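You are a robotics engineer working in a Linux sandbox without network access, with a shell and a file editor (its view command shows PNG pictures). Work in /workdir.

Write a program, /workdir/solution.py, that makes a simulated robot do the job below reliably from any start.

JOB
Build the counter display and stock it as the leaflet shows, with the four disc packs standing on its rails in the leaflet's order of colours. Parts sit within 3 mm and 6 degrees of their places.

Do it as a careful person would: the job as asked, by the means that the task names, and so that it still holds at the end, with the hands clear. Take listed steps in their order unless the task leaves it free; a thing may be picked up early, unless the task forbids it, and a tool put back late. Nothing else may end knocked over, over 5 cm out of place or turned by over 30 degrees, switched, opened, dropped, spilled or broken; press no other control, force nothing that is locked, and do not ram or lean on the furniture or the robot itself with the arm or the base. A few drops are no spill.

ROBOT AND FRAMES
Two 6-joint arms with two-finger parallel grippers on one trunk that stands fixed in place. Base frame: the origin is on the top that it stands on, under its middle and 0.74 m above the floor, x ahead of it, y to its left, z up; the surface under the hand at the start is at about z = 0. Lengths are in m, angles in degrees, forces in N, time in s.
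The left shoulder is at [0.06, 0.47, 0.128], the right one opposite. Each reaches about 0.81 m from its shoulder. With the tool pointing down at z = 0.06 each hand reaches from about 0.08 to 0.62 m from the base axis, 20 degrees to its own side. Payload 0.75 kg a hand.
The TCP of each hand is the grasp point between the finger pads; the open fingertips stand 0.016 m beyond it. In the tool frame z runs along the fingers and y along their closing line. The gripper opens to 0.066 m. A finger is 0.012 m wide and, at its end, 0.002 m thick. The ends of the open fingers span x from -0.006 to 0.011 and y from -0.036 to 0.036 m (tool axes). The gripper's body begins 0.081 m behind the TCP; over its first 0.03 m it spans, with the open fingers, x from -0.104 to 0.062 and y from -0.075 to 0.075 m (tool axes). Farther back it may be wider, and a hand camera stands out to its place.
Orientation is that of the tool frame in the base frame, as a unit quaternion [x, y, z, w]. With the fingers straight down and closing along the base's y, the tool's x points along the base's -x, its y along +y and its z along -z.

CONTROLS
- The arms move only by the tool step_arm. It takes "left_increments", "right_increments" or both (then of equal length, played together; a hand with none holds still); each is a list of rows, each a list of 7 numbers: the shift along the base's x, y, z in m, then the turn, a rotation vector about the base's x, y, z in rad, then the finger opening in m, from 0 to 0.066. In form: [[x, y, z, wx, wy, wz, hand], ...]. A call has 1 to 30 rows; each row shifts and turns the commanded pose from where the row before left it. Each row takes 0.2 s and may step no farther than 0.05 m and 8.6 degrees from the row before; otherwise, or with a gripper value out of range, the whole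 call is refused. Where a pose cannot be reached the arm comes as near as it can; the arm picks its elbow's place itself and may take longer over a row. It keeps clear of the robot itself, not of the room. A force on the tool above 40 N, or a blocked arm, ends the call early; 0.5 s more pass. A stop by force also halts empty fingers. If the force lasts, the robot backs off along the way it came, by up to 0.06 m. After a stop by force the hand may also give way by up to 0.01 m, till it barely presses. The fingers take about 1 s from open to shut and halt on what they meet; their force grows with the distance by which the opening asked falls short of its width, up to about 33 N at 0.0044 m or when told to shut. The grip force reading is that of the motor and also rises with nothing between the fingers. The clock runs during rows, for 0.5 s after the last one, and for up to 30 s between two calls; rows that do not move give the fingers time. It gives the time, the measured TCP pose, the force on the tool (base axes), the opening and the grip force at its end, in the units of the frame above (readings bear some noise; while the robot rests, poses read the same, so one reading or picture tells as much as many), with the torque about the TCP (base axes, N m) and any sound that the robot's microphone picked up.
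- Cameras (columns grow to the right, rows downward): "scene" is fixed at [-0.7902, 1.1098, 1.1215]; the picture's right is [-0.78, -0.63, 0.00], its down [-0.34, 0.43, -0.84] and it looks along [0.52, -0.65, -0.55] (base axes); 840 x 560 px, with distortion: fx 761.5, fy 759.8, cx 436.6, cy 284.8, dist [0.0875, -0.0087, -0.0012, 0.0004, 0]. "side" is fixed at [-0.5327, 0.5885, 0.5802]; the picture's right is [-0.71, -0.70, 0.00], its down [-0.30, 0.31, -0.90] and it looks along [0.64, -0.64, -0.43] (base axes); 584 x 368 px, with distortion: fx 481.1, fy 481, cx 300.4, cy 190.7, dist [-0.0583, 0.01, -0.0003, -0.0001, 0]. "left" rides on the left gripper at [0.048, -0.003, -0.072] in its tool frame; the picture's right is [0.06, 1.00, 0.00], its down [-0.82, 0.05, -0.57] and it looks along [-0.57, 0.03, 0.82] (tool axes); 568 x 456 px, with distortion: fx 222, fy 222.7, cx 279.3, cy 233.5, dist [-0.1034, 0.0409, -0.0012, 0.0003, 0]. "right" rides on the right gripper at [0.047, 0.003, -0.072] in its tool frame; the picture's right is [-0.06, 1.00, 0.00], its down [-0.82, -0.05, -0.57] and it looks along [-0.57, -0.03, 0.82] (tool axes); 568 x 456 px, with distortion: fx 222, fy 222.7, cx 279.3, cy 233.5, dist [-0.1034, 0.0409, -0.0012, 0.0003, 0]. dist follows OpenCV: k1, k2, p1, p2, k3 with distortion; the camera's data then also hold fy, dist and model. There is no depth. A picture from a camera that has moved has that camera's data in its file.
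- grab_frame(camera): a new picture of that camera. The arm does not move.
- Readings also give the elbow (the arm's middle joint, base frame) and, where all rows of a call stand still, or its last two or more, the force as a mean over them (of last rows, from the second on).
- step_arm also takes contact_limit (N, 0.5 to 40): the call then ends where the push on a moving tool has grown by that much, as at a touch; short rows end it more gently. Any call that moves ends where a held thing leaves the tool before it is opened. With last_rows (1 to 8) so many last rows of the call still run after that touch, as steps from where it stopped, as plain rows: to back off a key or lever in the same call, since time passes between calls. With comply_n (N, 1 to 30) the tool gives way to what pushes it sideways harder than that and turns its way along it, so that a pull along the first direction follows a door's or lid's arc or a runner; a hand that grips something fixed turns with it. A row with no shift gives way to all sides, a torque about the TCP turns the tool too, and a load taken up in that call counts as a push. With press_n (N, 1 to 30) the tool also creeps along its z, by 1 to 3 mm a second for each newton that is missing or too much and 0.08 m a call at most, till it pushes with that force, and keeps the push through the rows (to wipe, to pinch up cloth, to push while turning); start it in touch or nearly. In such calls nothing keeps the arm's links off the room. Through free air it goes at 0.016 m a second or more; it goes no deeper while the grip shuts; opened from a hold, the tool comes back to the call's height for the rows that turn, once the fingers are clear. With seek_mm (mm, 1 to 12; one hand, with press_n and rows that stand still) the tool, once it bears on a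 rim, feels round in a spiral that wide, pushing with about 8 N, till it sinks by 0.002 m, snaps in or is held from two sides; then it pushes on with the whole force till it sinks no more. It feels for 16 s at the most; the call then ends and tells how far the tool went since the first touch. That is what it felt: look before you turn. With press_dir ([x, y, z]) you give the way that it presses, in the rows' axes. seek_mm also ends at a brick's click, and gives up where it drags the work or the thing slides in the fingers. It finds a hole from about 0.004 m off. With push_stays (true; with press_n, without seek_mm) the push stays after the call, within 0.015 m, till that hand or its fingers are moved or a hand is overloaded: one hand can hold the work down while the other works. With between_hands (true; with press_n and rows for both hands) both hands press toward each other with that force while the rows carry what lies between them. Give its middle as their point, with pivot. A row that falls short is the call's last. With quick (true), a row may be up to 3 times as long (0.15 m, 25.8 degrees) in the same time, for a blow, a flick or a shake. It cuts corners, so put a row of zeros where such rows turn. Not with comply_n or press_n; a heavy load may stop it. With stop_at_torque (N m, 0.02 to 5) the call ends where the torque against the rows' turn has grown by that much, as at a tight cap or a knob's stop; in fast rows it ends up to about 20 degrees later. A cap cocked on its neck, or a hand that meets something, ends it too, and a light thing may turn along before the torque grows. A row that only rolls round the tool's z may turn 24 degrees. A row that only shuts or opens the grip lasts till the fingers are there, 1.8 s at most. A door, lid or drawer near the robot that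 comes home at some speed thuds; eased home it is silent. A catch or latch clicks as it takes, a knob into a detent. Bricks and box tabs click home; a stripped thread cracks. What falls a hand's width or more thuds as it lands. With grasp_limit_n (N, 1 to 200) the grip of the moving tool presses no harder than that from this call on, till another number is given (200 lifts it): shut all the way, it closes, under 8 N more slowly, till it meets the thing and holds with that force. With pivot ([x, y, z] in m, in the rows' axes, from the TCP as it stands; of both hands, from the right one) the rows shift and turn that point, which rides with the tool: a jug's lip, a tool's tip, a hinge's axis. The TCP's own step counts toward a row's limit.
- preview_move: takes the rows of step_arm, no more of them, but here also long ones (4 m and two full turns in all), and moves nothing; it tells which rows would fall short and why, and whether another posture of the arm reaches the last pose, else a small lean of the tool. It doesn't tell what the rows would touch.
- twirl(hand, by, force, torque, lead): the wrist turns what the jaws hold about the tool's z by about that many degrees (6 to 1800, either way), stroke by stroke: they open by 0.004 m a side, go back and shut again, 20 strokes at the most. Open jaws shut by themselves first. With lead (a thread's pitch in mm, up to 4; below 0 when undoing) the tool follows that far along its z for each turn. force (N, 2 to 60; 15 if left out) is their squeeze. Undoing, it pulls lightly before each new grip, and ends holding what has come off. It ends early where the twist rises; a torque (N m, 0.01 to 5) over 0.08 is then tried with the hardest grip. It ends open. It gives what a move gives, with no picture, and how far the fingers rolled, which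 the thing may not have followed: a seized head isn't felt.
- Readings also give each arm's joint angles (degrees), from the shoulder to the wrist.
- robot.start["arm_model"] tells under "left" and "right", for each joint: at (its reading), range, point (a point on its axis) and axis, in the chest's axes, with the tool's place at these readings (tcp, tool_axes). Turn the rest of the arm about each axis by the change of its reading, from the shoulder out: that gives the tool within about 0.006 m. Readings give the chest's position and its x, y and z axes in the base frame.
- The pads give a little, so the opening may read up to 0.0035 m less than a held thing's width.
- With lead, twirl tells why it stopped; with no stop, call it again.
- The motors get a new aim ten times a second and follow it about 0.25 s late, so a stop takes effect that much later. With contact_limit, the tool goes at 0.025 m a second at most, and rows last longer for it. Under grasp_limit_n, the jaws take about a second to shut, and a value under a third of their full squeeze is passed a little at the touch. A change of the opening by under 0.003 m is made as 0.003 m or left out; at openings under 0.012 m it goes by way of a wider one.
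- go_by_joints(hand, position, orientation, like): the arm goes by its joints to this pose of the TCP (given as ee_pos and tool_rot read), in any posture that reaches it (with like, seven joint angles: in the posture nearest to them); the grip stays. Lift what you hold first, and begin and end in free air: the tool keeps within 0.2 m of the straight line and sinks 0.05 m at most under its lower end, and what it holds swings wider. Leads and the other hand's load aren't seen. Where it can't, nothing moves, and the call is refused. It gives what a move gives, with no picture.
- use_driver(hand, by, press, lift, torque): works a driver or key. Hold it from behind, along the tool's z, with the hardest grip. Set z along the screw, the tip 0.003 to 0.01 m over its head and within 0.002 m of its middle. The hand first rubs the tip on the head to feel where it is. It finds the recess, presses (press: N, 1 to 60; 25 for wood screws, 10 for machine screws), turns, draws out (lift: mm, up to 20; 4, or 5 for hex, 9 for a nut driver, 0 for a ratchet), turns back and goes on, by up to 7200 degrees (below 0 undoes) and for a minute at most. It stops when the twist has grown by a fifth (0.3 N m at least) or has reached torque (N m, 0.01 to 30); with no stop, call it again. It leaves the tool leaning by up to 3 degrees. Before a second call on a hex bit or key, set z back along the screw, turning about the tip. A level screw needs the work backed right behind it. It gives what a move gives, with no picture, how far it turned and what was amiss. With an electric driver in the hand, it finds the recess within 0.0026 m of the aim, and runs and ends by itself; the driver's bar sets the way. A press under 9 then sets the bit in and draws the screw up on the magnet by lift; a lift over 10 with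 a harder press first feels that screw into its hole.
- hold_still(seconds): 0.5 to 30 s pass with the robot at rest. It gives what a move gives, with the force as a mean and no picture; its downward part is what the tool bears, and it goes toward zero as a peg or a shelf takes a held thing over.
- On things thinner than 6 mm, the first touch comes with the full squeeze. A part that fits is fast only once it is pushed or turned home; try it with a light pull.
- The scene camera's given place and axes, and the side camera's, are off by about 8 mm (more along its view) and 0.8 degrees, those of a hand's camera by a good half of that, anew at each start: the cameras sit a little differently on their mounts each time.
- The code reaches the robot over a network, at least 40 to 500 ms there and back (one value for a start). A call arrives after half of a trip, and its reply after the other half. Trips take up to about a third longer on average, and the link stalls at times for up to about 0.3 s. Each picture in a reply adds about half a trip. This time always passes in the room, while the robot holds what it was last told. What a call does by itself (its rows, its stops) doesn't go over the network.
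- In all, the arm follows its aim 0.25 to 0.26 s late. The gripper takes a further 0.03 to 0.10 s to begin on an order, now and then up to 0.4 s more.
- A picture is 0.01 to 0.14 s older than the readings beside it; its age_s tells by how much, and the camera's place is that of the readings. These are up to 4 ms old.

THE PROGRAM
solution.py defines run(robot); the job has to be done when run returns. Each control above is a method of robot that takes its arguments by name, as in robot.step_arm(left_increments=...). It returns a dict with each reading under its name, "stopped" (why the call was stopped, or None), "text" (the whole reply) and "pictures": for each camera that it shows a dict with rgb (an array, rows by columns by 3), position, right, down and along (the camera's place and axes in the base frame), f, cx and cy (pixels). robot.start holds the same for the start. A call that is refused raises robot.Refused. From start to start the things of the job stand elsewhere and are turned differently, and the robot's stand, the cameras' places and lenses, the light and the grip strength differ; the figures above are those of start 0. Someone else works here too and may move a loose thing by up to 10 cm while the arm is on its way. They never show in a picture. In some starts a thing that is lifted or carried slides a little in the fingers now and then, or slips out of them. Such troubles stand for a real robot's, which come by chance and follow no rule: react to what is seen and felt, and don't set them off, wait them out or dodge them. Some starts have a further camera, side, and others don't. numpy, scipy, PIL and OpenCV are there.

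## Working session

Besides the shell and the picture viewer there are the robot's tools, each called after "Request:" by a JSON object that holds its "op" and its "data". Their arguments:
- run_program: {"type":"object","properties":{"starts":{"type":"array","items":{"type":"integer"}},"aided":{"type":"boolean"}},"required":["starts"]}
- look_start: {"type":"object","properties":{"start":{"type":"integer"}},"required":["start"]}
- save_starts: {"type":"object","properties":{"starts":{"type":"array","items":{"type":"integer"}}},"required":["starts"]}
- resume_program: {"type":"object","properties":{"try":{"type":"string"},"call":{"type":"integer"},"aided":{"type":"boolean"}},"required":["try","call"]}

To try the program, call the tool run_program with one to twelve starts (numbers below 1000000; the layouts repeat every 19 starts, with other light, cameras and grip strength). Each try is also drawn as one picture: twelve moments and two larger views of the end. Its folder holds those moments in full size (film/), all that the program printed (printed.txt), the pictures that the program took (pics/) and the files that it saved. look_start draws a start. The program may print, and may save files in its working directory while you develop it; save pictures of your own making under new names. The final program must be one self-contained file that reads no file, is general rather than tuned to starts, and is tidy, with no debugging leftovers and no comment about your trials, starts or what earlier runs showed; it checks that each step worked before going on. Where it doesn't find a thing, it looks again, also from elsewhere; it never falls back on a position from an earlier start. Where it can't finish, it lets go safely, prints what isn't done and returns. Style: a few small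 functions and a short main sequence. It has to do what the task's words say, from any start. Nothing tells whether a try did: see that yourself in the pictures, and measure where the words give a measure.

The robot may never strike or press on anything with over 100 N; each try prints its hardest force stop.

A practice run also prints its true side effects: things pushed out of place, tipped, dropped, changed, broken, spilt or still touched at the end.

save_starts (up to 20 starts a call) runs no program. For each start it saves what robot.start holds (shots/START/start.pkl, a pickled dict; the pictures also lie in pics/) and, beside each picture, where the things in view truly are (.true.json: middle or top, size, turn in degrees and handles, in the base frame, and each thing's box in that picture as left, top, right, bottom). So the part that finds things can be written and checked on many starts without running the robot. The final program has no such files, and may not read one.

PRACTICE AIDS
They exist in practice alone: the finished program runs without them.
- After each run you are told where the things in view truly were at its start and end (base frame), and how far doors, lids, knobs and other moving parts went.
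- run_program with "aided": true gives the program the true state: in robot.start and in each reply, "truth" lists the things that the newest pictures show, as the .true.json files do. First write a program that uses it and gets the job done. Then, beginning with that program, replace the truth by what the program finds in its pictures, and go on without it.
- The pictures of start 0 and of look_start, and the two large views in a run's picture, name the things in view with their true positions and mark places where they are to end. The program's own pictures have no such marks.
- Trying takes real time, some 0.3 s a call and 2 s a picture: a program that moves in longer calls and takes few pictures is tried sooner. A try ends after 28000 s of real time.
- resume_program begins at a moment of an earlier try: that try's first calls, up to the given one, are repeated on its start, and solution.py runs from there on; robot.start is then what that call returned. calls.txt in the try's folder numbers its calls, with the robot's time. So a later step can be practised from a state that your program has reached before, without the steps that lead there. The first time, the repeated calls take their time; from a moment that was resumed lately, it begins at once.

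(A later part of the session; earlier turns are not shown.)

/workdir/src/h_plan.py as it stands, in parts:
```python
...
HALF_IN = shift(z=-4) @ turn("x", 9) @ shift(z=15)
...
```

```bash
cd /workdir
cat src/i_bench.py; sed -n 1,50p src/h_plan.py
```

```text
# ---------------------------------------------------------------- the bench and what is on it

UNKNOWN = Thing("unknown", Shape(None, slab("xyz", 0, 130, -100, 720, -700, 700), slab("xyz", 0, 270, 450, 720, -700, 700),
                                 step=500), np.eye(4))
MIDDLE = (0.29, 0.01, 0.02)
SPOTS = ((0.5, 0, 0.1), (0.46, 0.28, 0), (0.3, 0.38, 0), (0.15, 0.25, 0), (0.14, 0, 0))


class Bench:
    def __init__(self, robot):
        self.arms = [Arm(robot, "left", 470), Arm(robot, "right", -470)]
        self.fixed = [Thing("mast", MAST, np.eye(4)), Thing("wall", WALL, np.eye(4)),
                      Thing("stand", STAND, shift(60, 470)), Thing("stand", STAND, shift(60, -470))]
        self.things, self.unknown = [], [UNKNOWN]

    @property
    def base(self):
        return self.things[0]

    @property
    def free(self):
        return [arm for arm in self.arms if not arm.load]

    def look(self):
        return [arm.look() for arm in self.arms]

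    def other(self, arm):
        return self.arms[arm is self.arms[0]]

    def named(self, name):
        return [thing for thing in self.things if thing.name == name]

    def group(self, carrier):
        return [carrier] + [thing for thing in self.things if thing.carrier is carrier]

    def hands(self):
        return [thing for arm in self.arms for thing in arm.body(arm.joints, arm.opening)]

    def without(self, *left_out):
        return [thing for thing in self.things + self.fixed if thing not in left_out]

    def around(self, arm, *left_out):
        """All that one arm has to keep clear of, and that may hide something from its camera."""
        other = self.other(arm)
        return self.without(arm.load, *left_out) + other.body(other.joints, other.opening)

    def travel(self, arm, joints):
        things = self.around(arm) + self.unknown
        load = carry(inv(arm.grip), arm.load.shape.points[::4]) if arm.load else np.zeros((0, 3))
        arm.trim = np.zeros(6)
        arm.follow(arm.route(arm.joints, joints, lambda q: arm.clearance(q, max(arm.opening, arm.asked), things, load)),
                   0.6 if arm.load else 1.0, rest=3)

    def park(self, arm):
        if np.abs(arm.joints - arm.home).max() > 5:
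            self.travel(arm, arm.home)

    def rest(self):
        """Parks both arms; one that the other has boxed in goes second."""
        for arm in self.arms:
            with contextlib.suppress(Trouble):
                self.park(arm)
        for arm in self.arms:
            self.park(arm)

    def views(self, arm, target, distances, count, avoid=()):
        """Joint angles, drawn at random, at which the hand is in the clear and its camera faces the target."""
        found, things = [], self.around(arm) + self.unknown + list(avoid)
        for _ in range(40 * count):
            yaw, pitch, roll, far = RANDOM.uniform((-180, -30, -20, distances[0]), (180, 45, 20, distances[1]))
            tool = turn("z", yaw) @ turn("y", -pitch) @ turn("x", roll) @ DOWN
            tool[:3, 3] = target - tool[:3, :3] @ (arm.mount[:3, 3] + far * np.array([-0.35, 0, 0.94]))
            joints = arm.model.joints(tool)
            if len(found) < count and margin(joints) > 10 and arm.clearance(joints, WIDE, things) > 0.025:
                found.append(joints)
        return found

    def tour(self, arm, targets, distances, each):
        """Pictures of each target from postures that differ as much as may be."""
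        self.park(self.other(arm))
        stops, pictures, arm.asked = [], [], WIDE
        for target in targets:
            choice, chosen = np.array(self.views(arm, np.array(target), distances, 12 * each)), [0]
            while len(chosen) < min(each, len(choice)):
                chosen.append(np.linalg.norm((choice[:, None] - choice[chosen]) * [1, 1, 1, 1, 1, 0.5], axis=2).min(1).argmax())
            stops += [choice[i] for i in chosen if i < len(choice)]
        while stops:
            joints = stops.pop(np.argmin([np.abs((q - arm.joints) / [1, 1, 1, 2, 2, 2]).max() for q in stops]))
            try:
                self.travel(arm, joints)
                pictures.append(arm.look())
            except Trouble as trouble:
                print(f"A view was left out: {trouble}.")
        return pictures

    def survey(self, spots=SPOTS):
        return [picture for arm in self.free for picture in self.tour(
            arm, np.array(spots) * [1, np.sign(arm.shoulder[1, 3]), 1], (0.27, 0.36), 2)]

    def watch(self, arm, things, avoid=()):
        """Brings a hand's camera to where it tells most about these things."""
        others, prior = self.around(arm, *things), np.linalg.inv(doubt(things[0].pose, LOOSE))

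        def worth(joints):
            pixels, _, J = edge_terms(View(arm, joints, WIDE), things, others, 2000)
            J = J[np.unique(pixels // 4, axis=0, return_index=True)[1]]
            return np.linalg.slogdet(J.T @ J / 4 + prior)[1]

        arm.asked, middle = WIDE, np.mean([thing.middle for thing in things], 0)
        for joints in sorted(self.views(arm, middle, (0.15, 0.28), 120, avoid), key=worth)[::-1][:3]:
            with contextlib.suppress(Trouble):
                return self.travel(arm, joints)


def get_bearings(bench):
    """Finds the base, and from it the arms' errors; returns the pictures."""
    for arm in bench.arms:
        bench.park(arm)
        arm.anchor()
    base, target = Thing("base", BASE, shift(z=22)), MIDDLE
    for _ in range(4):
        pictures = [picture for arm in bench.arms for picture in bench.tour(arm, [target], (0.22, 0.34), 7)]
        for arm in bench.arms:
            arm.tone = table_tone([picture for picture in pictures if picture.arm is arm])
        base.pose = propose(vote(pictures), [base], [shift(z=22)], FLAT)[0][0]
        if calibrate(bench.arms, base, pictures):
            bench.things = [base]
            return pictures
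        target = base.middle
    raise Trouble("the base was not found")


def supplies():
    """The other things of the job in groups that stand together, each with its carrier first."""
    def carried(carrier, *parts):
        return [carrier] + [Thing(name, shape, place, carrier=carrier) for name, shape, place in parts]

    leaning = shift(z=5) @ turn("x", -29.3)
    return [carried(Thing("plan", PLAN, leaning), ("leaflet", LEAFLET, leaning)),
            carried(Thing("rack", RACK, shift(z=20)), ("side", SIDE, shift(-55, 0, 20)), ("side", SIDE, shift(0, 0, 20)),
                    ("tag", TAG, shift(52, 0, 20))),
            carried(Thing("sign rest", SIGN_REST, np.eye(4)), ("sign", SIGN, shift(z=5))),
            carried(Thing("rail rest", RAIL_REST, np.eye(4)), ("rail", RAIL, shift(0, -26, 19)), ("rail", RAIL, shift(0, 26, 19))),
            [Thing("pack rest", PACK_REST, np.eye(4))],
            *[[Thing("pack", DISC, shift(z=35), colour)] for colour in PACK_COLOURS]]


def ways_to_lie(thing):
    """The heights and leans at which a thing may have come to rest, and how loosely these are meant."""
    if thing.shape not in LYING:
        return [thing.pose], FLAT
    return [shift(z=floor) @ way for way in LYING[thing.shape] for floor in (0, 0, 0, 21)], LOOSE


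def search(bench, pictures, missing):
    """Finds groups of things anywhere on the table, looking again from elsewhere for those that do not show."""
    for attempt in range(3):
        pictures, votes = pictures + (bench.survey() if attempt else []), None
        for group in list(missing):
            known = [thing for thing in bench.without(*sum(missing, [])) if thing.shape is not TENT]
            if votes is None:
                votes = vote(pictures, *[thing for thing in known if thing.shape is LEAFLET])
            erase(votes, known)
            if find(pictures, votes, group, *ways_to_lie(group[0]), known) > FAIR + 0.05:
                missing.remove(group)
                votes = None if group[0].shape is PLAN else votes
        if not missing:
            return pictures
    raise Trouble("not found: " + ", ".join(group[-1].name for group in missing))


def take_stock(bench, pictures):
    """Finds everything besides the base; returns the leaflet's order of colours."""
    pictures, groups = pictures + bench.survey(), supplies()
    bench.things += sum(groups, [])
    pictures = search(bench, pictures, groups)
    bench.unknown, plan = [], bench.named("plan")[0]
    return read_order(pictures, plan, bench.without(*bench.group(plan)))


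# ---------------------------------------------------------------- choosing grips

class Grip:
    """The tool's pose in a part's frame, the width that it holds, and whether it can set the part in."""

    def __init__(self, tool, width, cost, final, play, spare):
        self.tool, self.width, self.cost, self.final = tool, width * MM, cost, final
        self.loose, self.snug = (width + play) * MM, (width + min(play, spare)) * MM


def grips(shape, width, closing, spots, tilts, liked=0, final=True, play=14, spare=8):
    """Grips across a part, the pads on one of the spots and the hand leaning about their closing line."""
    found = []
    for (rank, spot), tilt, flip in itertools.product(enumerate(spots), tilts, (0, 180)):
        tool = shift(*spot) @ turn("z", 90 * (closing == "x")) @ turn("y", tilt) @ DOWN @ turn("z", flip) @ shift(-5, 0, -10)
        if shape.distance(carry(tool, PALM_POINTS)).min() > 0.01:
            found.append(Grip(tool, width, 0.1 * (rank > 0) + abs(tilt - liked) / 300, final, play, spare))
    return found


def spins(step):
    return [turn("z", flip) @ turn("x", roll) for flip in (0, 180) for roll in range(0, 360, step)]


GRIPS = {
    BASE: grips(BASE, 18.2, "x", [(-110.9, 0, -2), (110.9, 0, -2)], range(-30, 31, 15), play=4.5),
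    SIDE: grips(SIDE, 9, "x", [(0, -10, 16)], range(-70, 31, 10), -20)
    + grips(SIDE, 9, "x", [(0, 50, 78), (0, 50, 50), (0, -10, 20)], range(-90, 91, 15), final=False),
    RAIL: grips(RAIL, 18, "y", [(0, 0, -1)], range(-45, 46, 15))
    + grips(RAIL, 18, "y", [(-41.5, 0, -1), (41.5, 0, -1)], range(-60, 61, 15), final=False),
    DISC: grips(DISC, 20, "x", [(0, 0, 19)], [0], play=12),
    SIGN: grips(SIGN, 4, "y", [(0, 0, 42), (-30, 0, 42), (30, 0, 42)], range(-60, 61, 15))
    + grips(SIGN, 4, "y", [(-65, 0, 42), (65, 0, 42)], range(-60, 61, 15), final=False),
    TAG: grips(TAG, 4, "y", [(0, 0, 18)], range(-20, 21, 10), play=10, spare=4)
    + grips(TAG, 44, "x", [(0, 0, 14)], range(-90, 91, 15), final=False)}
LIKENESSES = {BASE: [np.eye(4)], SIDE: [np.eye(4)], RAIL: spins(15), DISC: spins(10), SIGN: spins(360), TAG: [np.eye(4)]}
HOVER = {BASE: 0, SIDE: 28, RAIL: 30, DISC: 28, SIGN: 44, TAG: 28}
BACK = shift(z=-50)
HALF_IN = shift(z=-4) @ turn("x", 9) @ shift(z=15)
Hold = collections.namedtuple("Hold", "arm grip score place")


def ease(arm, stations, things):
    """How comfortably the arm takes these poses and openings: 1 at best, 0 where it cannot."""
    joints = np.array([arm.model.joints(tool) for tool, _ in stations])
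    reach = min(1.0, min(margin(q) for q in joints) / 15, (joints[:, 2].min() - 10) / 35)
    lean = 1 + stations[0][0][2, 2]
    if reach <= 0 or lean > 1.2 or np.ptp(joints, axis=0).max() > 60:
```

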